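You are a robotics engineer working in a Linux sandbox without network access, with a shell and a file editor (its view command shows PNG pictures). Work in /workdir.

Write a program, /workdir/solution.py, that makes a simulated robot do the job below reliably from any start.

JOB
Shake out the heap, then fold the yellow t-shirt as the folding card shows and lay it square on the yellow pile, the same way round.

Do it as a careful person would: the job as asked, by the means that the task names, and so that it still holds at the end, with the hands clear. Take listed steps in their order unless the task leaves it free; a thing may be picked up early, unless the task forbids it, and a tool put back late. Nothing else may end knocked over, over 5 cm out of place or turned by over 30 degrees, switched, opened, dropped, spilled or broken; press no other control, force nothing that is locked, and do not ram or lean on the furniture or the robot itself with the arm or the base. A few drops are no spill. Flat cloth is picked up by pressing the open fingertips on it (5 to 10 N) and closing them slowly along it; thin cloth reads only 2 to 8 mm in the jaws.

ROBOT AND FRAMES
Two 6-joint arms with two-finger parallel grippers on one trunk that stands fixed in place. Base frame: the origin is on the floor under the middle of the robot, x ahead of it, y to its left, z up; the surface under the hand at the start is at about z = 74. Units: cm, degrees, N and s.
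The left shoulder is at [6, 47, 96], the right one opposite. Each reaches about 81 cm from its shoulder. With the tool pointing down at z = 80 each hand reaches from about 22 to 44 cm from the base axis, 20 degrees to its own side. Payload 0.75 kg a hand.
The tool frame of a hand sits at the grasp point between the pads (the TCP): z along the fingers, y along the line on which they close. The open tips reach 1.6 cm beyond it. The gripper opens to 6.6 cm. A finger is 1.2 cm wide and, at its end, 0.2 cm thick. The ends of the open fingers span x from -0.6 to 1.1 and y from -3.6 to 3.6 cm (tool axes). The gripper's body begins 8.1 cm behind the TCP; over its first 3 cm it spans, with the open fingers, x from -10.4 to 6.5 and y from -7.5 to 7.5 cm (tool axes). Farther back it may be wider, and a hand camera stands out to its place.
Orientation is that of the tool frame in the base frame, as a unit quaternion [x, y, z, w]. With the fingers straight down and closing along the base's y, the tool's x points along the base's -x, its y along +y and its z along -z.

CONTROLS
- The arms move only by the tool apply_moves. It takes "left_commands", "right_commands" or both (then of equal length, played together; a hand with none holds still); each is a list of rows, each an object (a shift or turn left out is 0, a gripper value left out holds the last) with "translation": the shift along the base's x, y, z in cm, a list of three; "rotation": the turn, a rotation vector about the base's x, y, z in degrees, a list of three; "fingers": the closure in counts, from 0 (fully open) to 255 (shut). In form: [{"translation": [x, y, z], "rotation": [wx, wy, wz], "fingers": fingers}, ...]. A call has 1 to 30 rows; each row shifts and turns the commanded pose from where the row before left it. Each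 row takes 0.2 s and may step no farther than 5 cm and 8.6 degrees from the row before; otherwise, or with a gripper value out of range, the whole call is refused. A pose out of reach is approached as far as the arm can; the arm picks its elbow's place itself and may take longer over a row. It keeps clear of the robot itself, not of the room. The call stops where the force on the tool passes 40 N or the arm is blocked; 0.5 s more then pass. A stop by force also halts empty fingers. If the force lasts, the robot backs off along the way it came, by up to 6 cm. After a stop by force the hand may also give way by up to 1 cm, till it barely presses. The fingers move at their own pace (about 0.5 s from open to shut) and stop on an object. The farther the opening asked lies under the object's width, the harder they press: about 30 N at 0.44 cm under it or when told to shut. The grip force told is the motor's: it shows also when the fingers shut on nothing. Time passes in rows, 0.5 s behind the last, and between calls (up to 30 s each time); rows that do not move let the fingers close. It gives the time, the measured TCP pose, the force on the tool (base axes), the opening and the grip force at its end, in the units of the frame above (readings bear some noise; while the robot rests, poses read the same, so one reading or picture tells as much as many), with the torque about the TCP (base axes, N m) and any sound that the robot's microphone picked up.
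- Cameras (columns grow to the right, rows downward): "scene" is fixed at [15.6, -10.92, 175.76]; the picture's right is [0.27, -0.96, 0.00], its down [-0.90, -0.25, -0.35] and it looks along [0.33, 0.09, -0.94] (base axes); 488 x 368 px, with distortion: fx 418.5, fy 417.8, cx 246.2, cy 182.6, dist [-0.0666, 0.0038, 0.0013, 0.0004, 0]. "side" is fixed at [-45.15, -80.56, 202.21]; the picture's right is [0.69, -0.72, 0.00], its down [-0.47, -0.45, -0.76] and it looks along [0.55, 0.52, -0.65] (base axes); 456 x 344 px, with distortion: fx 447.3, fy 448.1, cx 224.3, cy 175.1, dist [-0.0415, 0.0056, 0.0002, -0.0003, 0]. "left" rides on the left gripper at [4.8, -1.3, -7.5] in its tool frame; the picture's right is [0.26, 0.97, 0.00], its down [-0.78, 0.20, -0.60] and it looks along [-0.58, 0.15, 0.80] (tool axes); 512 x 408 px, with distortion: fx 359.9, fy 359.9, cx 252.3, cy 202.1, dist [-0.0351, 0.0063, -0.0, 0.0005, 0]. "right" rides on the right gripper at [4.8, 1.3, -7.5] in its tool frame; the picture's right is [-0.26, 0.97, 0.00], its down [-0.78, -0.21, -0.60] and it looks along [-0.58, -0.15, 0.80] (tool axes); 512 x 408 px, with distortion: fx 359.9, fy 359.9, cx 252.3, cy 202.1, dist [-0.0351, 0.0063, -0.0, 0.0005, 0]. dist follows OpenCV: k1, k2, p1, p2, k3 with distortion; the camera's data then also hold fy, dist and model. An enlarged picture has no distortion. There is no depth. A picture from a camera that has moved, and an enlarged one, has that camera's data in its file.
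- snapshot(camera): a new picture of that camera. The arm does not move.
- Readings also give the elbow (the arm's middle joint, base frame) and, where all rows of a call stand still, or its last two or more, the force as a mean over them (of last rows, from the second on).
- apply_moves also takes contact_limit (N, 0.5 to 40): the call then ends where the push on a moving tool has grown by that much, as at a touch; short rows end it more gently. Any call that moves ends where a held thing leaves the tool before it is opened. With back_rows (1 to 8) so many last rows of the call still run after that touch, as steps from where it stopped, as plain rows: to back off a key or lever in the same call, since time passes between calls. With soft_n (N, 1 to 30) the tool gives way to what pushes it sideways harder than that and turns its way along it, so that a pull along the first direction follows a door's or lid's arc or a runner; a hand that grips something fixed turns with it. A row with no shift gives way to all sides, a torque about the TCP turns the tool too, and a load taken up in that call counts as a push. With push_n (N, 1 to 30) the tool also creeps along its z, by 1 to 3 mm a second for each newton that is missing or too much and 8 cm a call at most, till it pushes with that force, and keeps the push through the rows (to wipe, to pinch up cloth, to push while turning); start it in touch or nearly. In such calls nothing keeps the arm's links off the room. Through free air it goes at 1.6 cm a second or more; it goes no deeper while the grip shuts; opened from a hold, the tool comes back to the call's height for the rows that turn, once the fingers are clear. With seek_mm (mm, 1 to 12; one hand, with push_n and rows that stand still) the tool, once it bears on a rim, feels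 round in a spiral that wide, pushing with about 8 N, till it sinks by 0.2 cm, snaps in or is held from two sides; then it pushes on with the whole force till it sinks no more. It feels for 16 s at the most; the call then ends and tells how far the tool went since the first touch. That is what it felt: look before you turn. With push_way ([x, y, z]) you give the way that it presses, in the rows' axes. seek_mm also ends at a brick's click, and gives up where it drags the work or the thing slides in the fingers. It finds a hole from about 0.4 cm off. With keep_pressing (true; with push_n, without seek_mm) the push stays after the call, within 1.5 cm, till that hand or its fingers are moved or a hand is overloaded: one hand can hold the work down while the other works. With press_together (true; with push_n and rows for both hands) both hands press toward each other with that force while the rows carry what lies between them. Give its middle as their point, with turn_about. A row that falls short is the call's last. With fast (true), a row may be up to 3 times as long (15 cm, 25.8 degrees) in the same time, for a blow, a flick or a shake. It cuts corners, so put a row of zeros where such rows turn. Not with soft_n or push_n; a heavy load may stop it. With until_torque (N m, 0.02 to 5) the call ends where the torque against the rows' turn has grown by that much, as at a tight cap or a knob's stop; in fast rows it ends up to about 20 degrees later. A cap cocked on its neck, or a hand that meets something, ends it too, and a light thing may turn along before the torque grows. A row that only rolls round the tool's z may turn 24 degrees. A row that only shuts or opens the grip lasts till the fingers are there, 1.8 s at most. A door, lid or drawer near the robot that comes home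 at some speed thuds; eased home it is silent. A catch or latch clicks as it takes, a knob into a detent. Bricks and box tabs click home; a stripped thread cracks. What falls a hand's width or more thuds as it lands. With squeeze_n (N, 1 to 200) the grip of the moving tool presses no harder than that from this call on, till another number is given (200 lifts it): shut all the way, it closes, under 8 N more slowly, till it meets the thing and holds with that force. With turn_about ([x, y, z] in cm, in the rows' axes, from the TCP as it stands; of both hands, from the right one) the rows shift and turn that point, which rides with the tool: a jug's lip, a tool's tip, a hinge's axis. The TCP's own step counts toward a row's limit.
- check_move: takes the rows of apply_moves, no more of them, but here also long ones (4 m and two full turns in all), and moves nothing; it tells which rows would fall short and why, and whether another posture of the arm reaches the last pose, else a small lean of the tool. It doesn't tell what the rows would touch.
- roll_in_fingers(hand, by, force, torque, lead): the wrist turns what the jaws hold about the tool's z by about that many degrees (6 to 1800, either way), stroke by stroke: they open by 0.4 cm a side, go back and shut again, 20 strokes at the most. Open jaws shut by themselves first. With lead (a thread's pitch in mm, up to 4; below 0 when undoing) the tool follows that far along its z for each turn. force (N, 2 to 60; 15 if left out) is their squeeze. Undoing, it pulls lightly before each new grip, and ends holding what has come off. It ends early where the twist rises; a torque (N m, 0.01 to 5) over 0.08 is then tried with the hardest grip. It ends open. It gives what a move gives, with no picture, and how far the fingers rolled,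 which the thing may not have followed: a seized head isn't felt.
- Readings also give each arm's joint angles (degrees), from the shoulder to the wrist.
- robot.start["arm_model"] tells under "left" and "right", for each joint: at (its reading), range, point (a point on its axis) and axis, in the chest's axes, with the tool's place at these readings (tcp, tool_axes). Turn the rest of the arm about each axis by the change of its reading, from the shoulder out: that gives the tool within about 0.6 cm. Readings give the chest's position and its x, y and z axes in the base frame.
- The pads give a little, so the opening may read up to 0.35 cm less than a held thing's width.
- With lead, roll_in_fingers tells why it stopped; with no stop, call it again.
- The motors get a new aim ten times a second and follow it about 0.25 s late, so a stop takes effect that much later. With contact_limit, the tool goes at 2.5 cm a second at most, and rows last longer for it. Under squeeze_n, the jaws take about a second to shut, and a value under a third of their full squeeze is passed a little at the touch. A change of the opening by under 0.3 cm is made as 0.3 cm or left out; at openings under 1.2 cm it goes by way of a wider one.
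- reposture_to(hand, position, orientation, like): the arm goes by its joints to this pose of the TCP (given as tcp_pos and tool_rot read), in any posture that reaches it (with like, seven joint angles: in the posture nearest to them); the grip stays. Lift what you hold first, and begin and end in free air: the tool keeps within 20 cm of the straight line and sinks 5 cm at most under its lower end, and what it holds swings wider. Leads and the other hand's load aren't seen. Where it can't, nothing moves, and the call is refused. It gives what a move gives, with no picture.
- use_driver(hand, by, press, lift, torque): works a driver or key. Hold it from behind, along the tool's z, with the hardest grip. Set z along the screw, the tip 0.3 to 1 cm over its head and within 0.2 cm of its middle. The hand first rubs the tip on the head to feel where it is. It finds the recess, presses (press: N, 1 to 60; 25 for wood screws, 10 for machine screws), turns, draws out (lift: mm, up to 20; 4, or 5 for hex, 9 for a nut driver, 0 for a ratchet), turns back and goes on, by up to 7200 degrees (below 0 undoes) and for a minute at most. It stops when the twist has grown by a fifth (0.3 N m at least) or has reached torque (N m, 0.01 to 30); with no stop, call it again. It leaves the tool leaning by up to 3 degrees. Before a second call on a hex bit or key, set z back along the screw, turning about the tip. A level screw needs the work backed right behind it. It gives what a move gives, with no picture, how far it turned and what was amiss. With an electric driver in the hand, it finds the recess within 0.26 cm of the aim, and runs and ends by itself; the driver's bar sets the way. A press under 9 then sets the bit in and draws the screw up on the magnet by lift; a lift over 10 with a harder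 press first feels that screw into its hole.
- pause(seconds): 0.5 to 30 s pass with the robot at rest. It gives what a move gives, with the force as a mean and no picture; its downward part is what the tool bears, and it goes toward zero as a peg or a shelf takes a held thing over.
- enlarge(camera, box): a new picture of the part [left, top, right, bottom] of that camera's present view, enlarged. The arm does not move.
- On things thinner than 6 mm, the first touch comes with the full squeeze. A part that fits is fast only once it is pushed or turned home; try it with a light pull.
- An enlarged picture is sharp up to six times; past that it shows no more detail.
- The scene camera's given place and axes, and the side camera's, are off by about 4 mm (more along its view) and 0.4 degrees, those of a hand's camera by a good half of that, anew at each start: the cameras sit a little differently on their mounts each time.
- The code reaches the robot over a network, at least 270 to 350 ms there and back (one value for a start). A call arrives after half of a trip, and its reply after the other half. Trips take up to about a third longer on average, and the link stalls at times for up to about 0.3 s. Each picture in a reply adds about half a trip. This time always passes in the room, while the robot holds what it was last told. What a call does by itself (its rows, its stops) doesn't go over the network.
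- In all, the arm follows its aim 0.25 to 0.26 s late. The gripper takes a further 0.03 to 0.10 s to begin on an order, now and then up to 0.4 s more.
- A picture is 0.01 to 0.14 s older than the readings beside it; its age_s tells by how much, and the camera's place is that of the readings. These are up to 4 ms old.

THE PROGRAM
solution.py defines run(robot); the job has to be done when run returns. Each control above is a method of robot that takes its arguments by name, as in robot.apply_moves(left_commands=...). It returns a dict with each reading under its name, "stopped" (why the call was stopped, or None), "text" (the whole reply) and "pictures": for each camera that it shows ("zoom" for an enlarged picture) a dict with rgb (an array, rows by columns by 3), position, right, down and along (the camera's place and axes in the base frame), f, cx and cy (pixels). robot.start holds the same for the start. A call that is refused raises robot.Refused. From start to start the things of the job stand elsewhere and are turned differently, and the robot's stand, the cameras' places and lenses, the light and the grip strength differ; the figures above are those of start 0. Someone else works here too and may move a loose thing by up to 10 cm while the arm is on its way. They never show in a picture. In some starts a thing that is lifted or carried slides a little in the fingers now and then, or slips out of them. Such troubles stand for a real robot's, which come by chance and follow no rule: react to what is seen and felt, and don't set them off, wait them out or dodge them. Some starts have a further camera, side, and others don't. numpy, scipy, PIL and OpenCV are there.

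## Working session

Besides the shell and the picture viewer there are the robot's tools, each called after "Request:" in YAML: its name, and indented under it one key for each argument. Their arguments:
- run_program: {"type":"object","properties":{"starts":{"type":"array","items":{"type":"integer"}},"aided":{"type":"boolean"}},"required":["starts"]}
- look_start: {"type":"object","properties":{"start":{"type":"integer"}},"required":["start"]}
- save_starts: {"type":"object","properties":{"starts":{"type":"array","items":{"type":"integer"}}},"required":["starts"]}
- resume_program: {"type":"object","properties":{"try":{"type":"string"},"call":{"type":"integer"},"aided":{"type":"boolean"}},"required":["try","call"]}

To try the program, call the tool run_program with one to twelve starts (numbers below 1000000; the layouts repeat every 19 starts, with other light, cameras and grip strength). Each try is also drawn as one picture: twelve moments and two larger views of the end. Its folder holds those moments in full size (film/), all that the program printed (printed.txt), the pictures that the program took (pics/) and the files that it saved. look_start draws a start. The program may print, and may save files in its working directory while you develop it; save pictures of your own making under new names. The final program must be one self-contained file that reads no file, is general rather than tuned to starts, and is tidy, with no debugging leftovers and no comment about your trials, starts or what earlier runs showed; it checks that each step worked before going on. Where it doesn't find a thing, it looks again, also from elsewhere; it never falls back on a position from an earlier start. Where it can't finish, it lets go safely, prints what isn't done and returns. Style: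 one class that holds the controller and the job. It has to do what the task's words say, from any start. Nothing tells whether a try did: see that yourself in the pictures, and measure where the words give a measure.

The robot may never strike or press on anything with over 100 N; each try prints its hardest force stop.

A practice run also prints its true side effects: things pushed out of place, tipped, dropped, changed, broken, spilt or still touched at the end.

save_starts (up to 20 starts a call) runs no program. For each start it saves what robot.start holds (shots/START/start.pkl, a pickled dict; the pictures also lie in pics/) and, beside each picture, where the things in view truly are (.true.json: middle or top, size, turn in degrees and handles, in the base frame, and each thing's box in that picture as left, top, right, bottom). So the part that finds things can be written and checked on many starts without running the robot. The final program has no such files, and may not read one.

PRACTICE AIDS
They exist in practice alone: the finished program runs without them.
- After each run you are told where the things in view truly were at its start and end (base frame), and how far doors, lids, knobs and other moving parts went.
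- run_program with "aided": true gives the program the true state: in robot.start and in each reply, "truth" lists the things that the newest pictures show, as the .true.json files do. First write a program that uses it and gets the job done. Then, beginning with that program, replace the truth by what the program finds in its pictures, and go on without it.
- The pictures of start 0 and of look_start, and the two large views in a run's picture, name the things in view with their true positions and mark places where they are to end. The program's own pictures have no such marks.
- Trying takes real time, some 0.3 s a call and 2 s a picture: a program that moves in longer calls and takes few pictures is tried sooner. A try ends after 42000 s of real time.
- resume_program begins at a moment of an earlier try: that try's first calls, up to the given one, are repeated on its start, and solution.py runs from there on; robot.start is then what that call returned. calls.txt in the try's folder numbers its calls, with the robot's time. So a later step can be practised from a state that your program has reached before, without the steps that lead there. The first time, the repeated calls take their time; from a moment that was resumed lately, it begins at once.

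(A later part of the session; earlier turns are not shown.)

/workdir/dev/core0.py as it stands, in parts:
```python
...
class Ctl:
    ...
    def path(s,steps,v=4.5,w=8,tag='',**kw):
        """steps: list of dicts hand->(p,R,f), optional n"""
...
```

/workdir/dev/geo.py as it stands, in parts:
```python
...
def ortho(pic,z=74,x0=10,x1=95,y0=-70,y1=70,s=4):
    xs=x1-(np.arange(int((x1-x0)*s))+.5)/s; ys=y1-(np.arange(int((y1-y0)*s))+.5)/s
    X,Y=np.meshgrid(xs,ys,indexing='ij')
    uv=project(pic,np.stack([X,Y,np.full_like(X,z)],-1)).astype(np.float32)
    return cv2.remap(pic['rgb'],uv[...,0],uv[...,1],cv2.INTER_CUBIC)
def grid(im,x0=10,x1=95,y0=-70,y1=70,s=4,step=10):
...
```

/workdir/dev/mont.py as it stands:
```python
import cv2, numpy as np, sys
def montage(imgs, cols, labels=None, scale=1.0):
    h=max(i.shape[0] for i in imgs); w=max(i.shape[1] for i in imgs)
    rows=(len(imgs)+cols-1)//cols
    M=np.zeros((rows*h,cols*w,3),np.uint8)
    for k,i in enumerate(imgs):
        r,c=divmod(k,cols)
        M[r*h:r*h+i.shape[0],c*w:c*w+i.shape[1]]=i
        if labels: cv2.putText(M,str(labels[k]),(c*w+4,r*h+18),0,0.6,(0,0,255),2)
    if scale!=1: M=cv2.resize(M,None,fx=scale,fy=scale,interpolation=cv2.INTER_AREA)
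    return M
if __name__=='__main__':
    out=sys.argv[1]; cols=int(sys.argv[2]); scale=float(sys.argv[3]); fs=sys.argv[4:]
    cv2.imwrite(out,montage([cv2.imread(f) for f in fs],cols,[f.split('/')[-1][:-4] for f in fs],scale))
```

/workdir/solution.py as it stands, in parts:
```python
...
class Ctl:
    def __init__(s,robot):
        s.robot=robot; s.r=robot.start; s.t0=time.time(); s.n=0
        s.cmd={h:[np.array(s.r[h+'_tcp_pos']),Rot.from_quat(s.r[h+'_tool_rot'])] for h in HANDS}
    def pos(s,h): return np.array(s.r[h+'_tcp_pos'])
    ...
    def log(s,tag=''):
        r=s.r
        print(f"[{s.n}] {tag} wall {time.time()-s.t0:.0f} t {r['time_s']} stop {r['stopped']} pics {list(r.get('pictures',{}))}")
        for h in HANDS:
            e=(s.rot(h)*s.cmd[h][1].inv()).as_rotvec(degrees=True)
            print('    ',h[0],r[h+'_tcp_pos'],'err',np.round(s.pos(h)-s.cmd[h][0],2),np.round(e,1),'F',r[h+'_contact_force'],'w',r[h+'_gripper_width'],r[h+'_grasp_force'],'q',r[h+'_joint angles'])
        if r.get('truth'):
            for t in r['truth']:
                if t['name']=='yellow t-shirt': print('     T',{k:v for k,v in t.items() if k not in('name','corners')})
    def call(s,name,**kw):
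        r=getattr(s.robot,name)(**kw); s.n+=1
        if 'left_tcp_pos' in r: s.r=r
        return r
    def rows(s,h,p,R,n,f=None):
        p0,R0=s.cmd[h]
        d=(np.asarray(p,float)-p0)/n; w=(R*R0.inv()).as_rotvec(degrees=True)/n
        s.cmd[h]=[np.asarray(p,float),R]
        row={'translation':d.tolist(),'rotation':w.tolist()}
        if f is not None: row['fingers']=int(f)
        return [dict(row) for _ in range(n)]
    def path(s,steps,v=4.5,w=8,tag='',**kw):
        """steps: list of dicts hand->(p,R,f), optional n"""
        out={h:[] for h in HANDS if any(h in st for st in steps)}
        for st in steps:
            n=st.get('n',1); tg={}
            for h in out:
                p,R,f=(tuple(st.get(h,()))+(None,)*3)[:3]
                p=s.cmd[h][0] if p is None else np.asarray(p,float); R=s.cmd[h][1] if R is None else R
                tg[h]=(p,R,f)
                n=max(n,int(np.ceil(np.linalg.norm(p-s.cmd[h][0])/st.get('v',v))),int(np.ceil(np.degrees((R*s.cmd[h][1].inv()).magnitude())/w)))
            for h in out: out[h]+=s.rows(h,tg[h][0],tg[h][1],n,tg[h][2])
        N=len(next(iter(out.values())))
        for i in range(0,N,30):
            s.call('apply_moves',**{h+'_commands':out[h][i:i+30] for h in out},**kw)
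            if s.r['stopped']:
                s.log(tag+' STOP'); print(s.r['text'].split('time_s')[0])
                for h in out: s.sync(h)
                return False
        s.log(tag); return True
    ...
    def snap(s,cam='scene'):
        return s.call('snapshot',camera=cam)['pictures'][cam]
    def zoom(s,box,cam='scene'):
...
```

```bash
cd /workdir; grep -h -E "clock|wall" runs/00[4-9]*/printed.txt
```

```text
clock 02:30:09
[1] park wall 2 t 2.9 stop None pics []
[3] above wall 5 t 6.3 stop None pics []
[4] grab wall 90 t 9.8 stop None pics []
[5] lift wall 170 t 12.6 stop None pics []
[6] shake wall 274 t 20.1 stop None pics []
[9] lay STOP wall 406 t 25.9 stop stopped in row 19 (right hand): the force on the tool passed its limit at 55 N (the readings are from after the stop); the commanded pose is now the measured one pics []
[11] end wall 438 t 25.9 stop stopped in row 19 (right hand): the force on the tool passed its limit at 55 N (the readings are from after the stop); the commanded pose is now the measured one pics []
clock 02:37:27
clock 02:30:09
[1] park wall 3 t 3.1 stop None pics []
[3] above wall 6 t 6.8 stop None pics []
[4] grab wall 121 t 10.6 stop None pics []
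[5] lift wall 193 t 13.5 stop None pics []
[6] shake wall 227 t 16.4 stop None pics []
[9] lay STOP wall 366 t 22.0 stop stopped in row 19 (right hand): the force on the tool passed its limit at 51 N (the readings are from after the stop); the commanded pose is now the measured one pics []
[11] end wall 390 t 22.0 stop stopped in row 19 (right hand): the force on the tool passed its limit at 51 N (the readings are from after the stop); the commanded pose is now the measured one pics []
clock 02:36:39
clock 02:30:08
[1] park wall 2 t 2.7 stop None pics []
[3] above wall 5 t 6.3 stop None pics []
[4] grab wall 202 t 13.7 stop None pics []
[5] lift wall 259 t 16.4 stop None pics []
[6] shake wall 382 t 22.7 stop None pics []
[9] lay STOP wall 508 t 28.3 stop stopped in row 19 (right hand): the force on the tool passed its limit at 56 N (the readings are from after the stop); the commanded pose is now the measured one pics []
[11] end wall 533 t 28.3 stop stopped in row 19 (right hand): the force on the tool passed its limit at 56 N (the readings are from after the stop); the commanded pose is now the measured one pics []
clock 02:39:01
clock 02:30:09
[1] park wall 2 t 2.7 stop None pics []
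[3] above wall 5 t 6.3 stop None pics []
[4] grab wall 194 t 13.6 stop None pics []
[5] lift wall 247 t 16.2 stop None pics []
[6] shake wall 380 t 22.5 stop None pics []
[9] lay STOP wall 521 t 28.0 stop stopped in row 19 (right hand): the force on the tool passed its limit at 67 N (the readings are from after the stop); the commanded pose is now the measured one pics []
[11] end wall 541 t 28.0 stop stopped in row 19 (right hand): the force on the tool passed its limit at 67 N (the readings are from after the stop); the commanded pose is now the measured one pics []
clock 02:39:10
clock 02:30:08
[1] park wall 3 t 3.0 stop None pics []
[3] above wall 6 t 6.9 stop None pics []
[4] grab wall 225 t 14.2 stop None pics []
[5] lift wall 294 t 16.7 stop None pics []
[6] shake wall 475 t 23.6 stop None pics []
[9] lay STOP wall 638 t 29.4 stop stopped in row 19 (right hand): the force on the tool passed its limit at 65 N (the readings are from after the stop); the commanded pose is now the measured one pics []
[11] end wall 666 t 29.4 stop stopped in row 19 (right hand): the force on the tool passed its limit at 65 N (the readings are from after the stop); the commanded pose is now the measured one pics []
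clock 02:41:14
clock 02:30:07
[1] park wall 2 t 2.9 stop None pics []
[3] above wall 5 t 6.2 stop None pics []
[4] grab wall 198 t 13.4 stop None pics []
[5] lift wall 259 t 16.2 stop None pics []
[6] shake wall 422 t 23.7 stop None pics []
[9] lay STOP wall 568 t 29.3 stop stopped in row 19 (right hand): the force on the tool passed its limit at 64 N (the readings are from after the stop); the commanded pose is now the measured one pics []
[11] end wall 601 t 29.3 stop stopped in row 19 (right hand): the force on the tool passed its limit at 64 N (the readings are from after the stop); the commanded pose is now the measured one pics []
clock 02:40:08
```

```bash
cd /workdir; grep -h -A2 "grab wall" runs/004*/printed.txt | grep " r " | cut -c1-200; python3 dev/mont.py tmp/a.png 3 1 $(for d in runs/004_start*; do ls $d/pics/*zoom.png; done)
```

```text
     r [44.14, -13.68, 79.39] err [-0.66 -0.58 -0.11] [0.5 0.9 0.2] F [-1.1, -0.9, 0.1] w 0.16 29.9 q [40.7, 33.0, 0.0, 98.0, 2.2, 29.5, -2.3]
     r [51.13, -10.56, 79.08] err [-0.17 -0.26 -0.42] [-0.   0.6  0.3] F [-0.6, -0.7, 1.5] w 0.41 23.7 q [38.7, 44.9, 0.0, 75.4, 0.8, 40.1, -1.1]
     r [35.82, -1.59, 79.24] err [-0.08 -0.39 -0.26] [-0.1  1.1  0.3] F [-2.0, -3.1, 1.1] w 0.58 5.0 q [56.3, 38.7, 0.0, 87.2, 1.9, 34.7, -2.0]
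     r [38.71, -9.01, 79.4] err [-0.19 -0.61 -0.1 ] [0.2 1.2 0.2] F [-1.3, -1.4, 0.5] w 0.54 4.4 q [48.8, 32.3, 0.0, 99.3, 2.7, 29.0, -2.9]
     r [47.09, -7.04, 79.15] err [-0.51 -0.54 -0.35] [0.1 1.3 0.3] F [-2.5, -1.6, 1.5] w 0.82 12.8 q [43.8, 43.9, 0.0, 77.2, 1.8, 39.9, -1.7]
     r [45.26, -14.23, 79.32] err [-0.24 -0.33 -0.18] [ 0.2  0.3 -0. ] F [-1.3, -1.0, 1.3] w 0.65 6.1 q [39.7, 33.7, 0.0, 96.9, 0.9, 29.7, -0.9]
```

View /workdir/tmp/a.png

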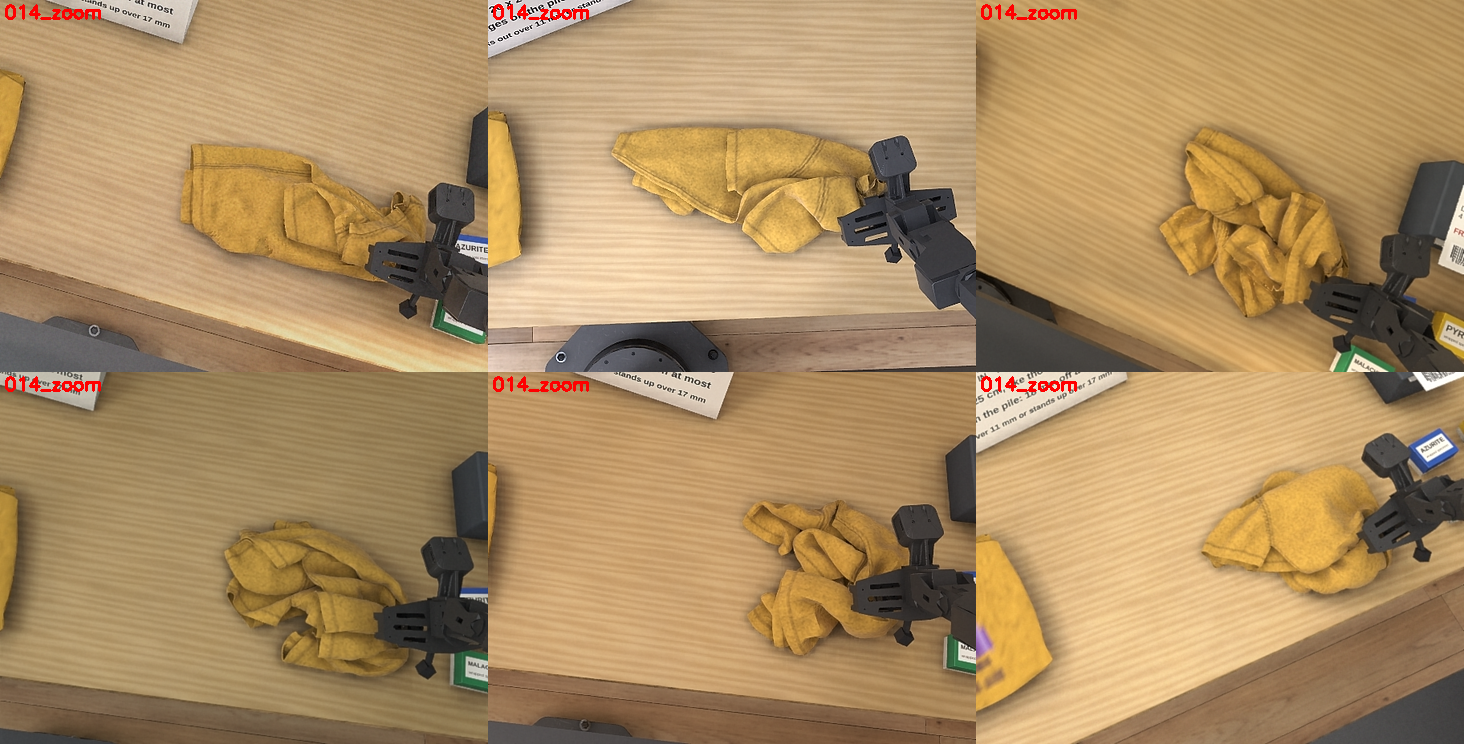

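Request:
save_starts:
  starts: [19,20,21,22,23,24,25,26,27,28,29,30,31,32,33,34,35,36,37,45]

```text
shots/19: start.pkl, pics/000_scene.true.json, pics/000_right.true.json, pics/000_left.true.json, pics/000_side.true.json
shots/20: start.pkl, pics/000_scene.true.json, pics/000_right.true.json, pics/000_left.true.json, pics/000_side.true.json
shots/21: start.pkl, pics/000_scene.true.json, pics/000_right.true.json, pics/000_left.true.json, pics/000_side.true.json
shots/22: start.pkl, pics/000_scene.true.json, pics/000_right.true.json, pics/000_left.true.json, pics/000_side.true.json
shots/23: start.pkl, pics/000_scene.true.json, pics/000_right.true.json, pics/000_left.true.json, pics/000_side.true.json
shots/24: start.pkl, pics/000_scene.true.json, pics/000_right.true.json, pics/000_left.true.json, pics/000_side.true.json
shots/25: start.pkl, pics/000_scene.true.json, pics/000_right.true.json, pics/000_left.true.json, pics/000_side.true.json
shots/26: start.pkl, pics/000_scene.true.json, pics/000_right.true.json, pics/000_left.true.json, pics/000_side.true.json
shots/27: start.pkl, pics/000_scene.true.json, pics/000_right.true.json, pics/000_left.true.json, pics/000_side.true.json
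shots/28: start.pkl, pics/000_scene.true.json, pics/000_right.true.json, pics/000_left.true.json, pics/000_side.true.json
shots/29: start.pkl, pics/000_scene.true.json, pics/000_right.true.json, pics/000_left.true.json, pics/000_side.true.json
shots/30: start.pkl, pics/000_scene.true.json, pics/000_right.true.json, pics/000_left.true.json, pics/000_side.true.json
shots/31: start.pkl, pics/000_scene.true.json, pics/000_right.true.json, pics/000_left.true.json, pics/000_side.true.json
shots/32: start.pkl, pics/000_scene.true.json, pics/000_right.true.json, pics/000_left.true.json, pics/000_side.true.json
shots/33: start.pkl, pics/000_scene.true.json, pics/000_right.true.json, pics/000_left.true.json, pics/000_side.true.json
shots/34: start.pkl, pics/000_scene.true.json, pics/000_right.true.json, pics/000_left.true.json, pics/000_side.true.json
shots/35: start.pkl, pics/000_scene.true.json, pics/000_right.true.json, pics/000_left.true.json, pics/000_side.true.json
shots/36: start.pkl, pics/000_scene.true.json, pics/000_right.true.json, pics/000_left.true.json, pics/000_side.true.json
shots/37: start.pkl, pics/000_scene.true.json, pics/000_right.true.json, pics/000_left.true.json, pics/000_side.true.json
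shots/45: start.pkl, pics/000_scene.true.json, pics/000_right.true.json, pics/000_left.true.json, pics/000_side.true.json
```

```bash
cd /workdir; python3 - <<'EOF'
import pickle,sys,cv2,json,numpy as np
sys.path.insert(0,'dev')
from mont import montage
from geo import *
ims=[];L=list(range(19,38))+[45]
for s in L:
    d=pickle.load(open(f'shots/{s}/start.pkl','rb'))
    p=d['pictures']['scene']
    print(s,s%19,'side' in d['pictures'],p['position'],p['f'],d['pictures'].get('side',{}).get('position'))
    ims.append(grid(ortho(p,s=3)[:,:,::-1],s=3))
cv2.imwrite('tmp/m1.png',montage(ims,4,L))
EOF
```

```text
19 0 True [ 18.19  -1.9  174.84] 406.0 [ 35.81  73.43 143.59]
20 1 True [ 17.99   4.01 179.34] 408.9 [-19.09 -49.02 182.99]
21 2 True [ 22.4   -6.96 173.55] 366.1 [ 33.89  73.37 189.74]
22 3 True [ 21.11  19.04 179.45] 448.4 [-27.48 -40.27 180.03]
23 4 True [ 15.99  -5.16 170.76] 411.9 [-22.34  44.19 181.83]
24 5 True [ 13.26  21.01 177.28] 413.9 [ 37.52  84.94 150.99]
25 6 True [ 26.76  -8.9  176.35] 388.3 [ 29.52  65.87 141.76]
26 7 True [ 35.53  35.48 178.82] 414.4 [ 61.92 -28.83 164.03]
27 8 True [ 20.11   8.49 176.88] 355.4 [ 30.18 -54.62 144.51]
28 9 True [ 57.64 -10.55 175.88] 387.6 [ 14.01  31.52 158.14]
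29 10 True [ 14.86  18.46 173.4 ] 419.3 [ 30.79 -57.93 148.29]
30 11 True [ 21.88 -17.67 170.78] 358.2 [  0.69  36.35 147.24]
31 12 True [ 18.55  15.12 177.34] 365.8 [ 21.5   86.86 143.86]
32 13 True [ 25.43  10.69 171.4 ] 463.7 [ 81.75 -33.92 139.01]
33 14 True [ 22.76 -14.42 169.2 ] 392.0 [-12.13  45.42 171.08]
34 15 True [ 14.32  10.79 177.4 ] 379.1 [ 12.77  83.56 135.94]
35 16 True [ 13.76   6.85 173.61] 427.6 [ 12.81  78.51 137.97]
36 17 True [ -2.07  13.   201.81] 463.7 [ 34.1  -42.85 151.59]
37 18 True [ 20.95  32.42 174.99] 463.7 [ 24.22  83.35 139.69]
45 7 True [ 31.89  24.17 179.56] 370.3 [  7.6 102.6 174.4]
```

View /workdir/tmp/m1.png

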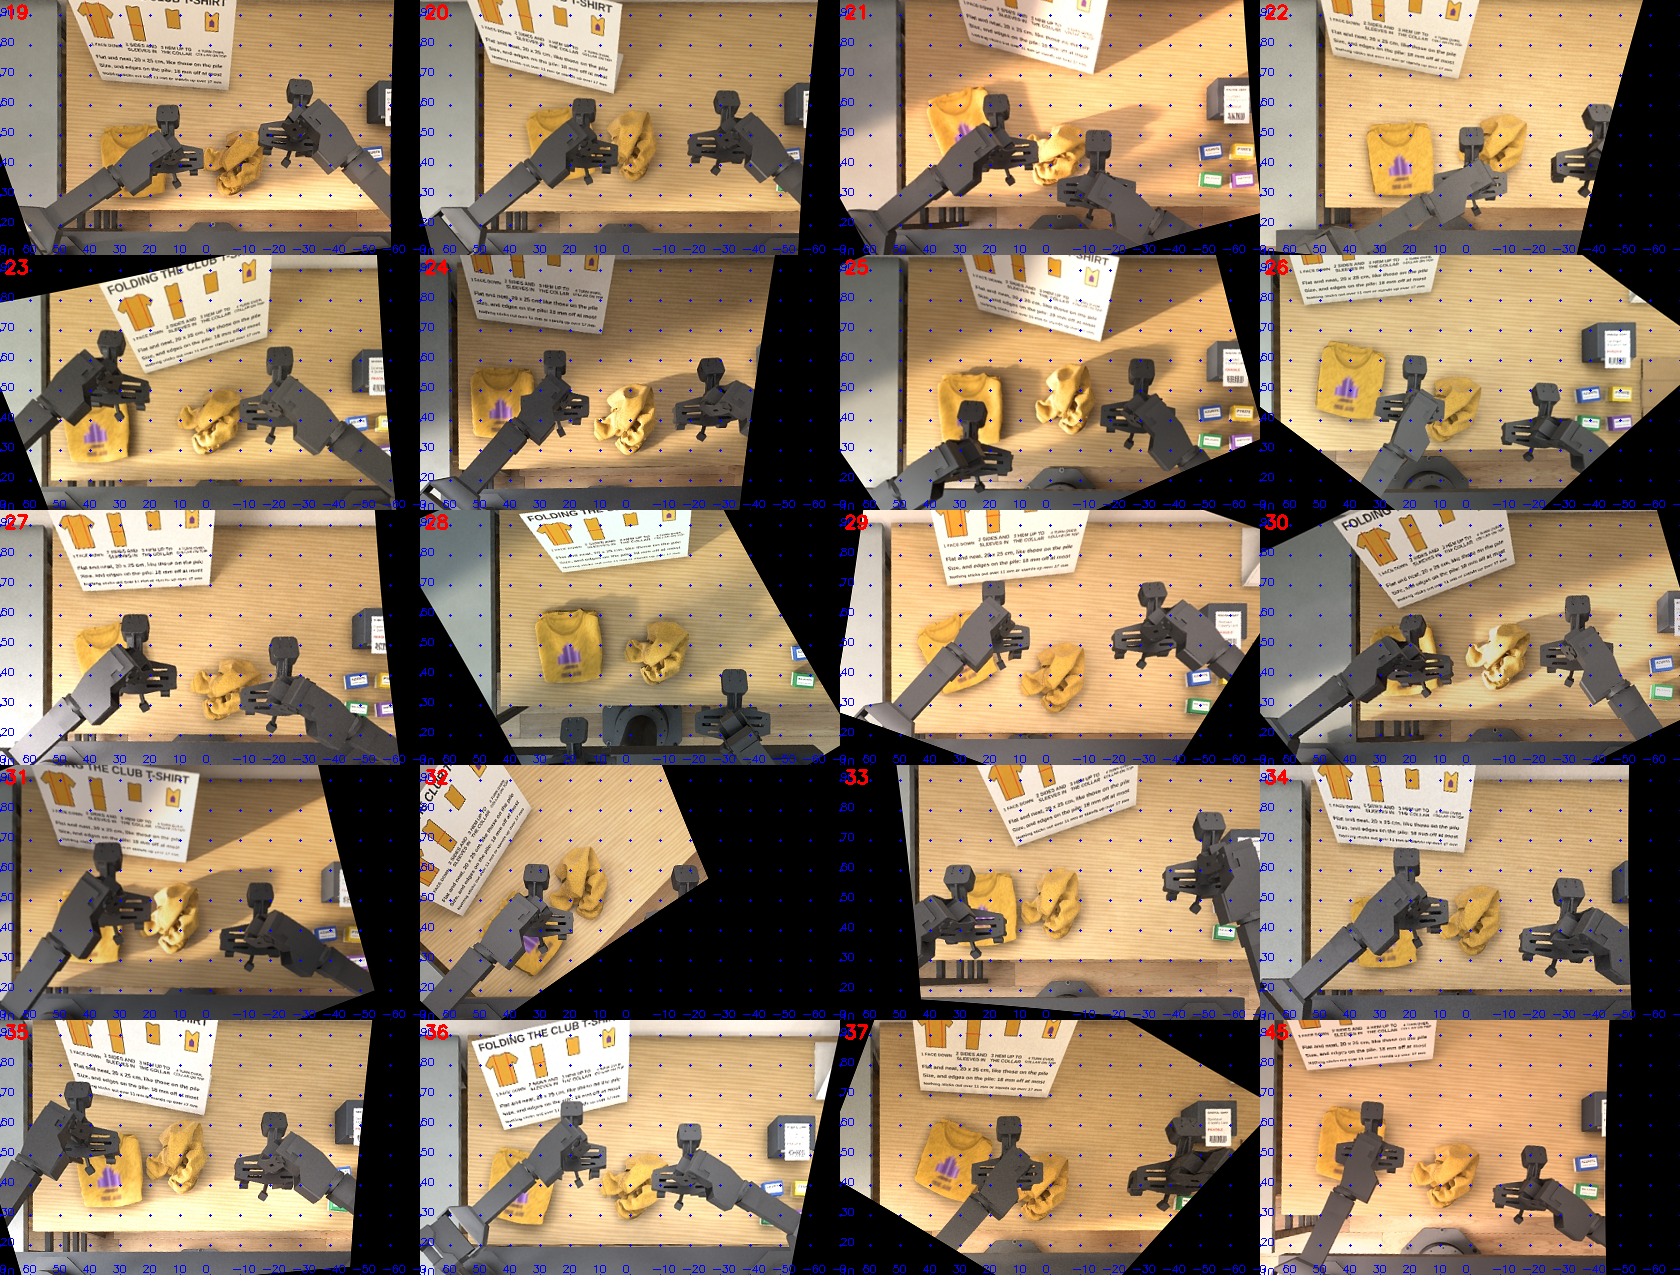

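```bash
cd /workdir; cat > dev/core1.py <<'EOF'
import time, os, sys, pickle
import numpy as np, cv2
from scipy import ndimage
from scipy.spatial.transform import Rotation as Rot

HANDS=('left','right')
TABLE=74.0
UP=np.array([0,0,1.])
def unit(v):
    v=np.asarray(v,float); return v/np.linalg.norm(v)
def heading(deg): return np.array([np.cos(np.radians(deg)),np.sin(np.radians(deg)),0.])
def bearing(v): return np.degrees(np.arctan2(v[1],v[0]))
def wrap(a,period=360): return (a+period/2)%period-period/2
def at(p,z): return np.array([p[0],p[1],z],float)
DOWN=Rot.from_quat([0,1,0,0])
def tool(az,lean,roll=0):
    """Fingers leaning out along the bearing az; roll 0 closes across that bearing."""
    return Rot.from_euler('ZYZ',[az,-lean,roll],degrees=True)*DOWN
def project(pic, P):
    d=np.asarray(P,float)-np.asarray(pic['position'])
    z=d@np.asarray(pic['along']); x=d@np.asarray(pic['right'])/z; y=d@np.asarray(pic['down'])/z
    if pic.get('dist') is not None:
        k1,k2,p1,p2,k3=pic['dist']; r2=x*x+y*y; g=1+k1*r2+k2*r2*r2+k3*r2**3
        x,y=x*g+2*p1*x*y+p2*(r2+2*x*x), y*g+p1*(r2+2*y*y)+2*p2*x*y
    return np.stack([pic['f']*x+pic['cx'], pic.get('fy',pic['f'])*y+pic['cy']],-1)
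X1,Y1,PX,NR,NC=90.,60.,5,400,600
def cell(p): p=np.asarray(p,float); return np.stack([(Y1-p[...,1])*PX,(X1-p[...,0])*PX],-1)
def place(c): c=np.asarray(c,float); return np.stack([X1-c[...,1]/PX,Y1-c[...,0]/PX],-1)
GRID=place(np.stack(np.meshgrid(np.arange(NC),np.arange(NR)),-1))
def ortho(pic,z=TABLE+.4):
    uv=project(pic,np.dstack([GRID,np.full(GRID.shape[:2],z)])).astype(np.float32)
    return cv2.remap(pic['rgb'],uv[...,0],uv[...,1],cv2.INTER_LINEAR)
def chroma(im):
    im=cv2.GaussianBlur(im.astype(np.float32),(0,0),.8)+4
    return np.log(im[...,0]*im[...,1])/2-np.log(im[...,2])
def disc(r): n=2*int(round(r*PX))+1; return cv2.getStructuringElement(cv2.MORPH_ELLIPSE,(n,n))

class Ctl:
    def __init__(s,robot):
        s.robot=robot; s.r=robot.start; s.t0=time.time(); s.n=0; s.nv=0
        s.cmd={}; s.S={}
        for h in HANDS:
            s.sync(h)
            m=robot.start['arm_model'][h] if 'arm_model' in robot.start else None
            s.S[h]=np.array([6,47 if h=='left' else -47,96.])
        s.L=(30.6,30.0,20.0)
        s.lf=open('log.txt','w',buffering=1)
        s.scene=None
    def say(s,*a): print(*a,file=s.lf)
    def pos(s,h): return np.array(s.r[h+'_tcp_pos'])
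    def rot(s,h): return Rot.from_quat(s.r[h+'_tool_rot'])
    def width(s,h): return s.r[h+'_gripper_width']
    def sync(s,h): s.cmd[h]=[s.pos(h),s.rot(h)]
    def log(s,tag='',hands=HANDS):
        r=s.r
        s.say(f"[{s.n}] {tag} wall {time.time()-s.t0:.0f} t {r['time_s']}",r['stopped'] or '', r['text'].split('time_s')[0].strip()[:300] if not r['stopped'] else '')
        for h in hands:
            e=(s.rot(h)*s.cmd[h][1].inv()).as_rotvec(degrees=True)
            s.say('    ',h[0],r[h+'_tcp_pos'],'err',np.round(s.pos(h)-s.cmd[h][0],2),np.round(e,0),'F',r[h+'_contact_force'],'w',r[h+'_gripper_width'],r[h+'_grasp_force'],'q',np.round(r[h+'_joint angles']).astype(int))
        for t in r.get('truth') or []:
            if t['name']=='yellow t-shirt': s.say('     T',t['own_corners'],'neck',t['neck'],'open',t['lies_open'],'top',t['top_z'])
    def call(s,name,**kw):
        r=getattr(s.robot,name)(**kw); s.n+=1
        if 'left_tcp_pos' in r: s.r=r
        return r
    def az(s,h,p): return bearing(np.asarray(p)[:2]-s.S[h][:2])
    def span(s,h,p,R): return np.linalg.norm(np.asarray(p)-s.L[2]*R.apply(UP)-s.S[h])
    def reach(s,h,p,roll=0,least=0,most=120,limit=57.5):
        a=s.az(h,p)
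        for lean in np.arange(least,most+1,2.):
            R=tool(a,lean,roll)
            if s.span(h,p,R)<=limit: return R
        return None
    def path(s,steps,v=4.5,w=8,tag='',**kw):
        out={h:[] for h in HANDS if any(h in st for st in steps)}
        for st in steps:
            n=st.get('n',1); tg={}
            for h in out:
                p,R,f=(tuple(st.get(h,()))+(None,)*3)[:3]
                p=s.cmd[h][0] if p is None else np.asarray(p,float); R=s.cmd[h][1] if R is None else R
                tg[h]=(p,R,f)
                n=max(n,int(np.ceil(np.linalg.norm(p-s.cmd[h][0])/st.get('v',v))),int(np.ceil(np.degrees((R*s.cmd[h][1].inv()).magnitude())/w)))
            for h in out:
                p,R,f=tg[h]; p0,R0=s.cmd[h]
                wv=(R*R0.inv()).as_rotvec()
                far=max(s.span(h,p0+(p-p0)*k/n,Rot.from_rotvec(wv*k/n)*R0) for k in range(1,n+1))
                if far>59.3: s.say('!! beyond reach',tag,h,np.round(p,1),round(far,1))
                row={'translation':((p-p0)/n).tolist(),'rotation':(np.degrees(wv)/n).tolist()}
                if f is not None: row['fingers']=int(f)
                out[h]+=[dict(row) for _ in range(n)]
                s.cmd[h]=[p,R]
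        N=len(next(iter(out.values())))
        for i in range(0,N,30):
            s.call('apply_moves',**{h+'_commands':out[h][i:i+30] for h in out},**kw)
            if s.r['stopped']:
                s.log(tag+' STOP',out)
                for h in out: s.sync(h)
                return False
        s.log(tag,out); return True
    def go(s,tag='',n=1,**kw):
        st={h:kw.pop(h) for h in HANDS if h in kw}; st['n']=n
        return s.path([st],tag=tag,**kw)
    def snap(s,cam='scene'):
        p=s.call('snapshot',camera=cam)['pictures'][cam]
        if cam=='scene': s.scene=p
        return p
    def zoom_on(s,pts):
        if s.scene is None: s.snap()
        uv=project(s.scene,np.array(pts,float)); H,W=s.scene['rgb'].shape[:2]
        lo=np.clip(uv.min(0),0,[W-8,H-8]); hi=np.clip(uv.max(0),8,[W,H])
        return s.call('enlarge',camera='scene',box=[int(lo[0]),int(lo[1]),int(hi[0]),int(hi[1])])['pictures']['zoom']
    def zoom_at(s,p,half):
        return s.zoom_on([at(np.asarray(p)[:2]+[i*half,j*half],p[2] if len(p)>2 else TABLE) for i,j in((1,0),(-1,0),(0,1),(0,-1))])
    def truth(s,name='yellow t-shirt'):
        return [t for t in s.r['truth'] if t['name']==name][0]
    def save(s,name,im):
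        s.nv+=1; cv2.imwrite(f'v{s.nv:02d}_{name}.png',im[:,:,::-1])
    def park(s,*hands):
        hands=hands or HANDS
        P={'left':[20,62,104],'right':[20,-66,104]}
        up={h:(at(s.cmd[h][0],max(s.cmd[h][0][2],88)),) for h in hands}
        up={h:(p,s.reach(h,p,least=0) if s.span(h,p,s.cmd[h][1])>58 else None) for h,(p,) in up.items()}
        s.path([dict(up,v=5),{h:(P[h],tool(s.az(h,P[h]),0)) for h in hands}],v=10,w=20,fast=True,tag='park')
    def pinch(s,grips,opening=4.0,force=6,z=TABLE):
        """grips: hand -> (xy, R)"""
        f0=int(255*(1-opening/6.6))
        def tcp(h,height):
            p,R=grips[h]; return at(p,height)-1.6*R.apply(UP)
        s.path([{h:(tcp(h,max(z+12,min(s.cmd[h][0][2],z+16))),grips[h][1],f0) for h in grips}],v=10,w=20,fast=True,tag='over')
        s.path([{h:(tcp(h,z+1.8),) for h in grips}],v=4,tag='down')
        for h in grips: 
            e=tcp(h,z+1.8)-s.pos(h); e[2]=0; s.cmd[h][0]=s.cmd[h][0]-e
        steps=[dict({h:(tcp(h,z+1.8),) for h in grips},n=1),dict({h:() for h in grips},n=6)]
        steps+=[{h:(s.cmd[h][0]*0+tcp(h,z+1.8)+[.002*k,0,0],None,f0+(255-f0)*k/4) for h in grips} for k in (1,2,3,4)]
        steps+=[dict({h:() for h in grips},n=2)]
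        s.path(steps,push_n=force,push_way=[0,0,-1],tag='pinch')
        for h in grips: s.cmd[h][0]=at(s.cmd[h][0],s.pos(h)[2]-.6)
EOF
cat > dev/e3.py <<'EOF'
def cloth(c,pic,pile):
    im=ortho(pic); f=chroma(im)
    m=(f>c.thr)|((f<0.0)&(im[...,2].astype(int)-im[...,1]>25))
    m&=~pile
    m&=(GRID[...,1]>c.ymin)&(GRID[...,0]<c.card_x)
    m=cv2.morphologyEx(m.astype(np.uint8),cv2.MORPH_CLOSE,disc(.6))
    m=cv2.morphologyEx(m,cv2.MORPH_OPEN,disc(.4))
    lab,n=ndimage.label(m); k=1+np.argmax(np.bincount(lab.ravel())[1:])
    return im,ndimage.binary_fill_holes(lab==k)
def show(c,name,im,m,pts=()):
    im=im.copy(); cv2.drawContours(im,cv2.findContours(m.astype(np.uint8),0,1)[0],-1,(0,0,255),1)
    for p in pts: cv2.circle(im,tuple(int(v) for v in cell(p[:2])),3,(255,0,0),-1)
    t=c.truth()
    for p in t['own_corners'][:2]: cv2.circle(im,tuple(int(v) for v in cell(p[:2])),4,(0,160,0),1)
    for p in t['own_corners'][2:]: cv2.circle(im,tuple(int(v) for v in cell(p[:2])),4,(0,255,255),1)
    cv2.circle(im,tuple(int(v) for v in cell(t['neck'][:2])),4,(255,255,255),1)
    c.save(name,im)
def tip(m,origin,inset=1.8):
    P=GRID[m]; d=np.linalg.norm(P-origin[:2],axis=1); t=P[np.argmax(d)]
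    near=P[np.linalg.norm(P-t,axis=1)<4]; u=unit(near.mean(0)-t)
    return t+u*inset,u,t
def grip_rot(c,h,p,u):
    """close across u where the arm can, leaning radially otherwise"""
    R=c.reach(h,at(p,75.5),most=46,limit=58)
    if R is None: return None
    lean=np.degrees(np.arccos(-R.apply(UP)[2])); a=c.az(h,p)
    if lean<1: return tool(a,0,wrap(bearing(u)-a,180))
    return R
def shake(c,hands,amp=12,n=3):
    top={h:c.cmd[h][0] for h in hands}; st=[]
    for i in range(n): st+=[{h:(top[h]-UP*amp,) for h in hands},{h:() for h in hands},{h:(top[h],) for h in hands},{h:() for h in hands}]
    c.path(st,v=14.5,fast=True,tag='shake')
def run(robot):
    c=Ctl(robot)
    T={t['name']:t for t in robot.start['truth'][::-1]}
    pl=T['folded yellow t-shirt']; a=heading(pl['yaw'])[:2]; b=heading(pl['yaw']+90)[:2]; d=GRID-pl['centre'][:2]
    pile=(abs(d@a)<12.5)&(abs(d@b)<15)
    c.park()
    pic=c.snap(); f=chroma(ortho(pic))
    c.thr=.55*np.median(f[(abs(d@a)<9)&(abs(d@b)<11)])+.45*np.median(f[(abs(GRID[...,0]-50)<15)&(abs(GRID[...,1]+25)<8)])-.08
    c.ymin=T['malachite box']['centre'][1]+4 if 'malachite box' in T else -49
    c.card_x=72
    c.say('thr',c.thr,'ymin',c.ymin)
    work=[[22,18,74],[22,-48,74],[72,18,74],[72,-48,74]]
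    im,m=cloth(c,pic,pile)
    origin=GRID[m].mean(0)
    for k in range(4):
        P=GRID[m]; ok=np.linalg.norm(GRID-c.S['right'][:2],axis=-1)<72
        g,u,t=tip(m&ok,origin,2.5 if k==0 else 1.8)
        show(c,'tip',im,m,[g])
        c.pinch({'right':(g,grip_rot(c,'right',g,u))})
        top=np.array([41,-13,146.]); mid=at((g+top[:2])/2,112)
        c.path([{'right':(c.cmd['right'][0]+UP*6,c.reach('right',c.cmd['right'][0]+UP*6,least=10)),'v':4},{'right':(mid,c.reach('right',mid,least=50))},{'right':(top,c.reach('right',top,least=94))}],v=10,w=20,fast=True,tag='lift')
        shake(c,['right'],n=2)
        p1=np.array([43,-3,138.]); p2=np.array([41,-22,115.]); p3=np.array([40,c.ymin+5,93.])
        c.path([{'right':(p1,c.reach('right',p1,least=90))},{'right':(p2,c.reach('right',p2,least=60))},{'right':(p3,tool(40,35))}],v=4.9,w=8.5,tag='lay')
        im,m=cloth(c,c.zoom_on(work),pile)
        origin=c.pos('right')
        g,u,t=tip(m,origin)
        L=np.linalg.norm(at(t,74)-origin); c.say('length',L)
        if k>=1 and L>50 and grip_rot(c,'left',g,u) is not None: break
        p4=at(p3[:2]+[0,1],80)
        c.path([{'right':(p4,tool(20,15))},{'right':(None,None,0)}],v=3.5,tag='drop')
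        c.park('right')
        im,m=cloth(c,c.zoom_on(work),pile)
    else:
        return
    show(c,'tip2',im,m,[g])
    c.pinch({'left':(g,grip_rot(c,'left',g,u))})
    half=(L+3)/2; ym=(c.ymin+pl['centre'][1]-11)/2+2
    def both(x,z,half,ymid,least=0):
        out={}
        for h,sg in(('left',1),('right',-1)):
            p=np.array([x,ymid+sg*half,z]); out[h]=(p,c.reach(h,p,least=least))
        return out
    c.path([{'left':(c.cmd['left'][0]+UP*6,c.reach('left',c.cmd['left'][0]+UP*6,least=10))},both(44,100,half-2,ym,30),both(46,122,half,ym,60)],v=8,w=16,fast=True,tag='raise')
    shake(c,HANDS,n=2)
    c.snap(); c.snap('side')
    c.path([both(60,112,half,ym,55),both(52,96,half,ym,35),both(31,78,half,ym,0),{'left':(None,None,0),'right':(None,None,0)}],v=4.5,tag='lay2')
    c.park()
    im,m=cloth(c,c.zoom_on(work),pile); show(c,'end',im,m)
    c.log('end')
EOF
cat dev/core1.py dev/e3.py > solution.py
cat > dev/mock.py <<'EOF'
"""Kinematics-free stand-in for the robot, to catch plain errors before a real run."""
import pickle,sys,os,json,numpy as np,copy
from scipy.spatial.transform import Rotation as Rot
class Mock:
    class Refused(Exception): pass
    def __init__(s,start):
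        s.start=pickle.load(open(f'/workdir/shots/{start}/start.pkl','rb'))
        s.start['truth']=json.load(open(f'/workdir/shots/{start}/pics/000_scene.true.json'))['things']
        s.r={k:copy.deepcopy(v) for k,v in s.start.items() if k!='pictures'}; s.r['pictures']={}
    def apply_moves(s,left_commands=None,right_commands=None,fast=False,**kw):
        if left_commands and right_commands: assert len(left_commands)==len(right_commands)
        s.r=dict(s.r)
        for h,rows in(('left',left_commands),('right',right_commands)):
            if not rows: continue
            assert 1<=len(rows)<=30
            for row in rows:
                t=np.array(row.get('translation',[0,0,0])); w=np.array(row.get('rotation',[0,0,0]))
                assert np.linalg.norm(t)<=(15 if fast else 5) and np.linalg.norm(w)<=(25.8 if fast else 8.6),row
                s.r[h+'_tcp_pos']=np.round(s.r[h+'_tcp_pos']+t,3).tolist()
                s.r[h+'_tool_rot']=(Rot.from_rotvec(w,degrees=True)*Rot.from_quat(s.r[h+'_tool_rot'])).as_quat().tolist()
                if 'fingers' in row: assert 0<=row['fingers']<=255; s.r[h+'_gripper_width']=max(.3,6.6*(1-row['fingers']/255))
        s.r['time_s']=round(s.r['time_s']+.2*len(left_commands or right_commands)+.9,1)
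        return s.r
    def snapshot(s,camera): return {'pictures':{camera:s.start['pictures'][camera]},'stopped':None,'text':''}
    def enlarge(s,camera,box): return {'pictures':{'zoom':s.start['pictures'][camera]},'stopped':None,'text':''}
    def pause(s,seconds): return s.r
if __name__=='__main__':
    os.makedirs('/workdir/tmp/mock',exist_ok=True); os.chdir('/workdir/tmp/mock')
    sys.path.insert(0,'/workdir'); import solution
    solution.run(Mock(int(sys.argv[1])))
EOF
python3 dev/mock.py 22; grep -E "wall|!!|len" tmp/mock/log.txt | head -40
```

```text
[1] park wall 0 t 2.3  
[3] over wall 0 t 4.6  
[4] down wall 0 t 6.3  
[5] pinch wall 0 t 9.8  
[6] lift wall 0 t 12.9  
[7] shake wall 0 t 15.4  
[8] lay wall 0 t 19.7  
length 47.1467712362151
[10] drop wall 0 t 21.6  
[11] park wall 0 t 23.7  
[13] over wall 0 t 26.2  
[14] down wall 0 t 27.9  
[15] pinch wall 0 t 31.4  
[16] lift wall 0 t 34.1  
[17] shake wall 0 t 36.6  
[18] lay wall 0 t 40.9  
length 47.14530743350816
[20] drop wall 0 t 42.8  
[21] park wall 0 t 44.9  
[23] over wall 0 t 47.4  
[24] down wall 0 t 49.1  
[25] pinch wall 0 t 52.6  
[26] lift wall 0 t 55.3  
[27] shake wall 0 t 57.8  
[28] lay wall 0 t 62.1  
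length 47.14530743350816
[30] drop wall 0 t 64.0  
[31] park wall 0 t 66.1  
[33] over wall 0 t 68.6  
[34] down wall 0 t 70.3  
[35] pinch wall 0 t 73.8  
[36] lift wall 0 t 76.5  
[37] shake wall 0 t 79.0  
[38] lay wall 0 t 83.3  
length 47.14530743350816
[40] drop wall 0 t 85.2  
[41] park wall 0 t 87.3  
```

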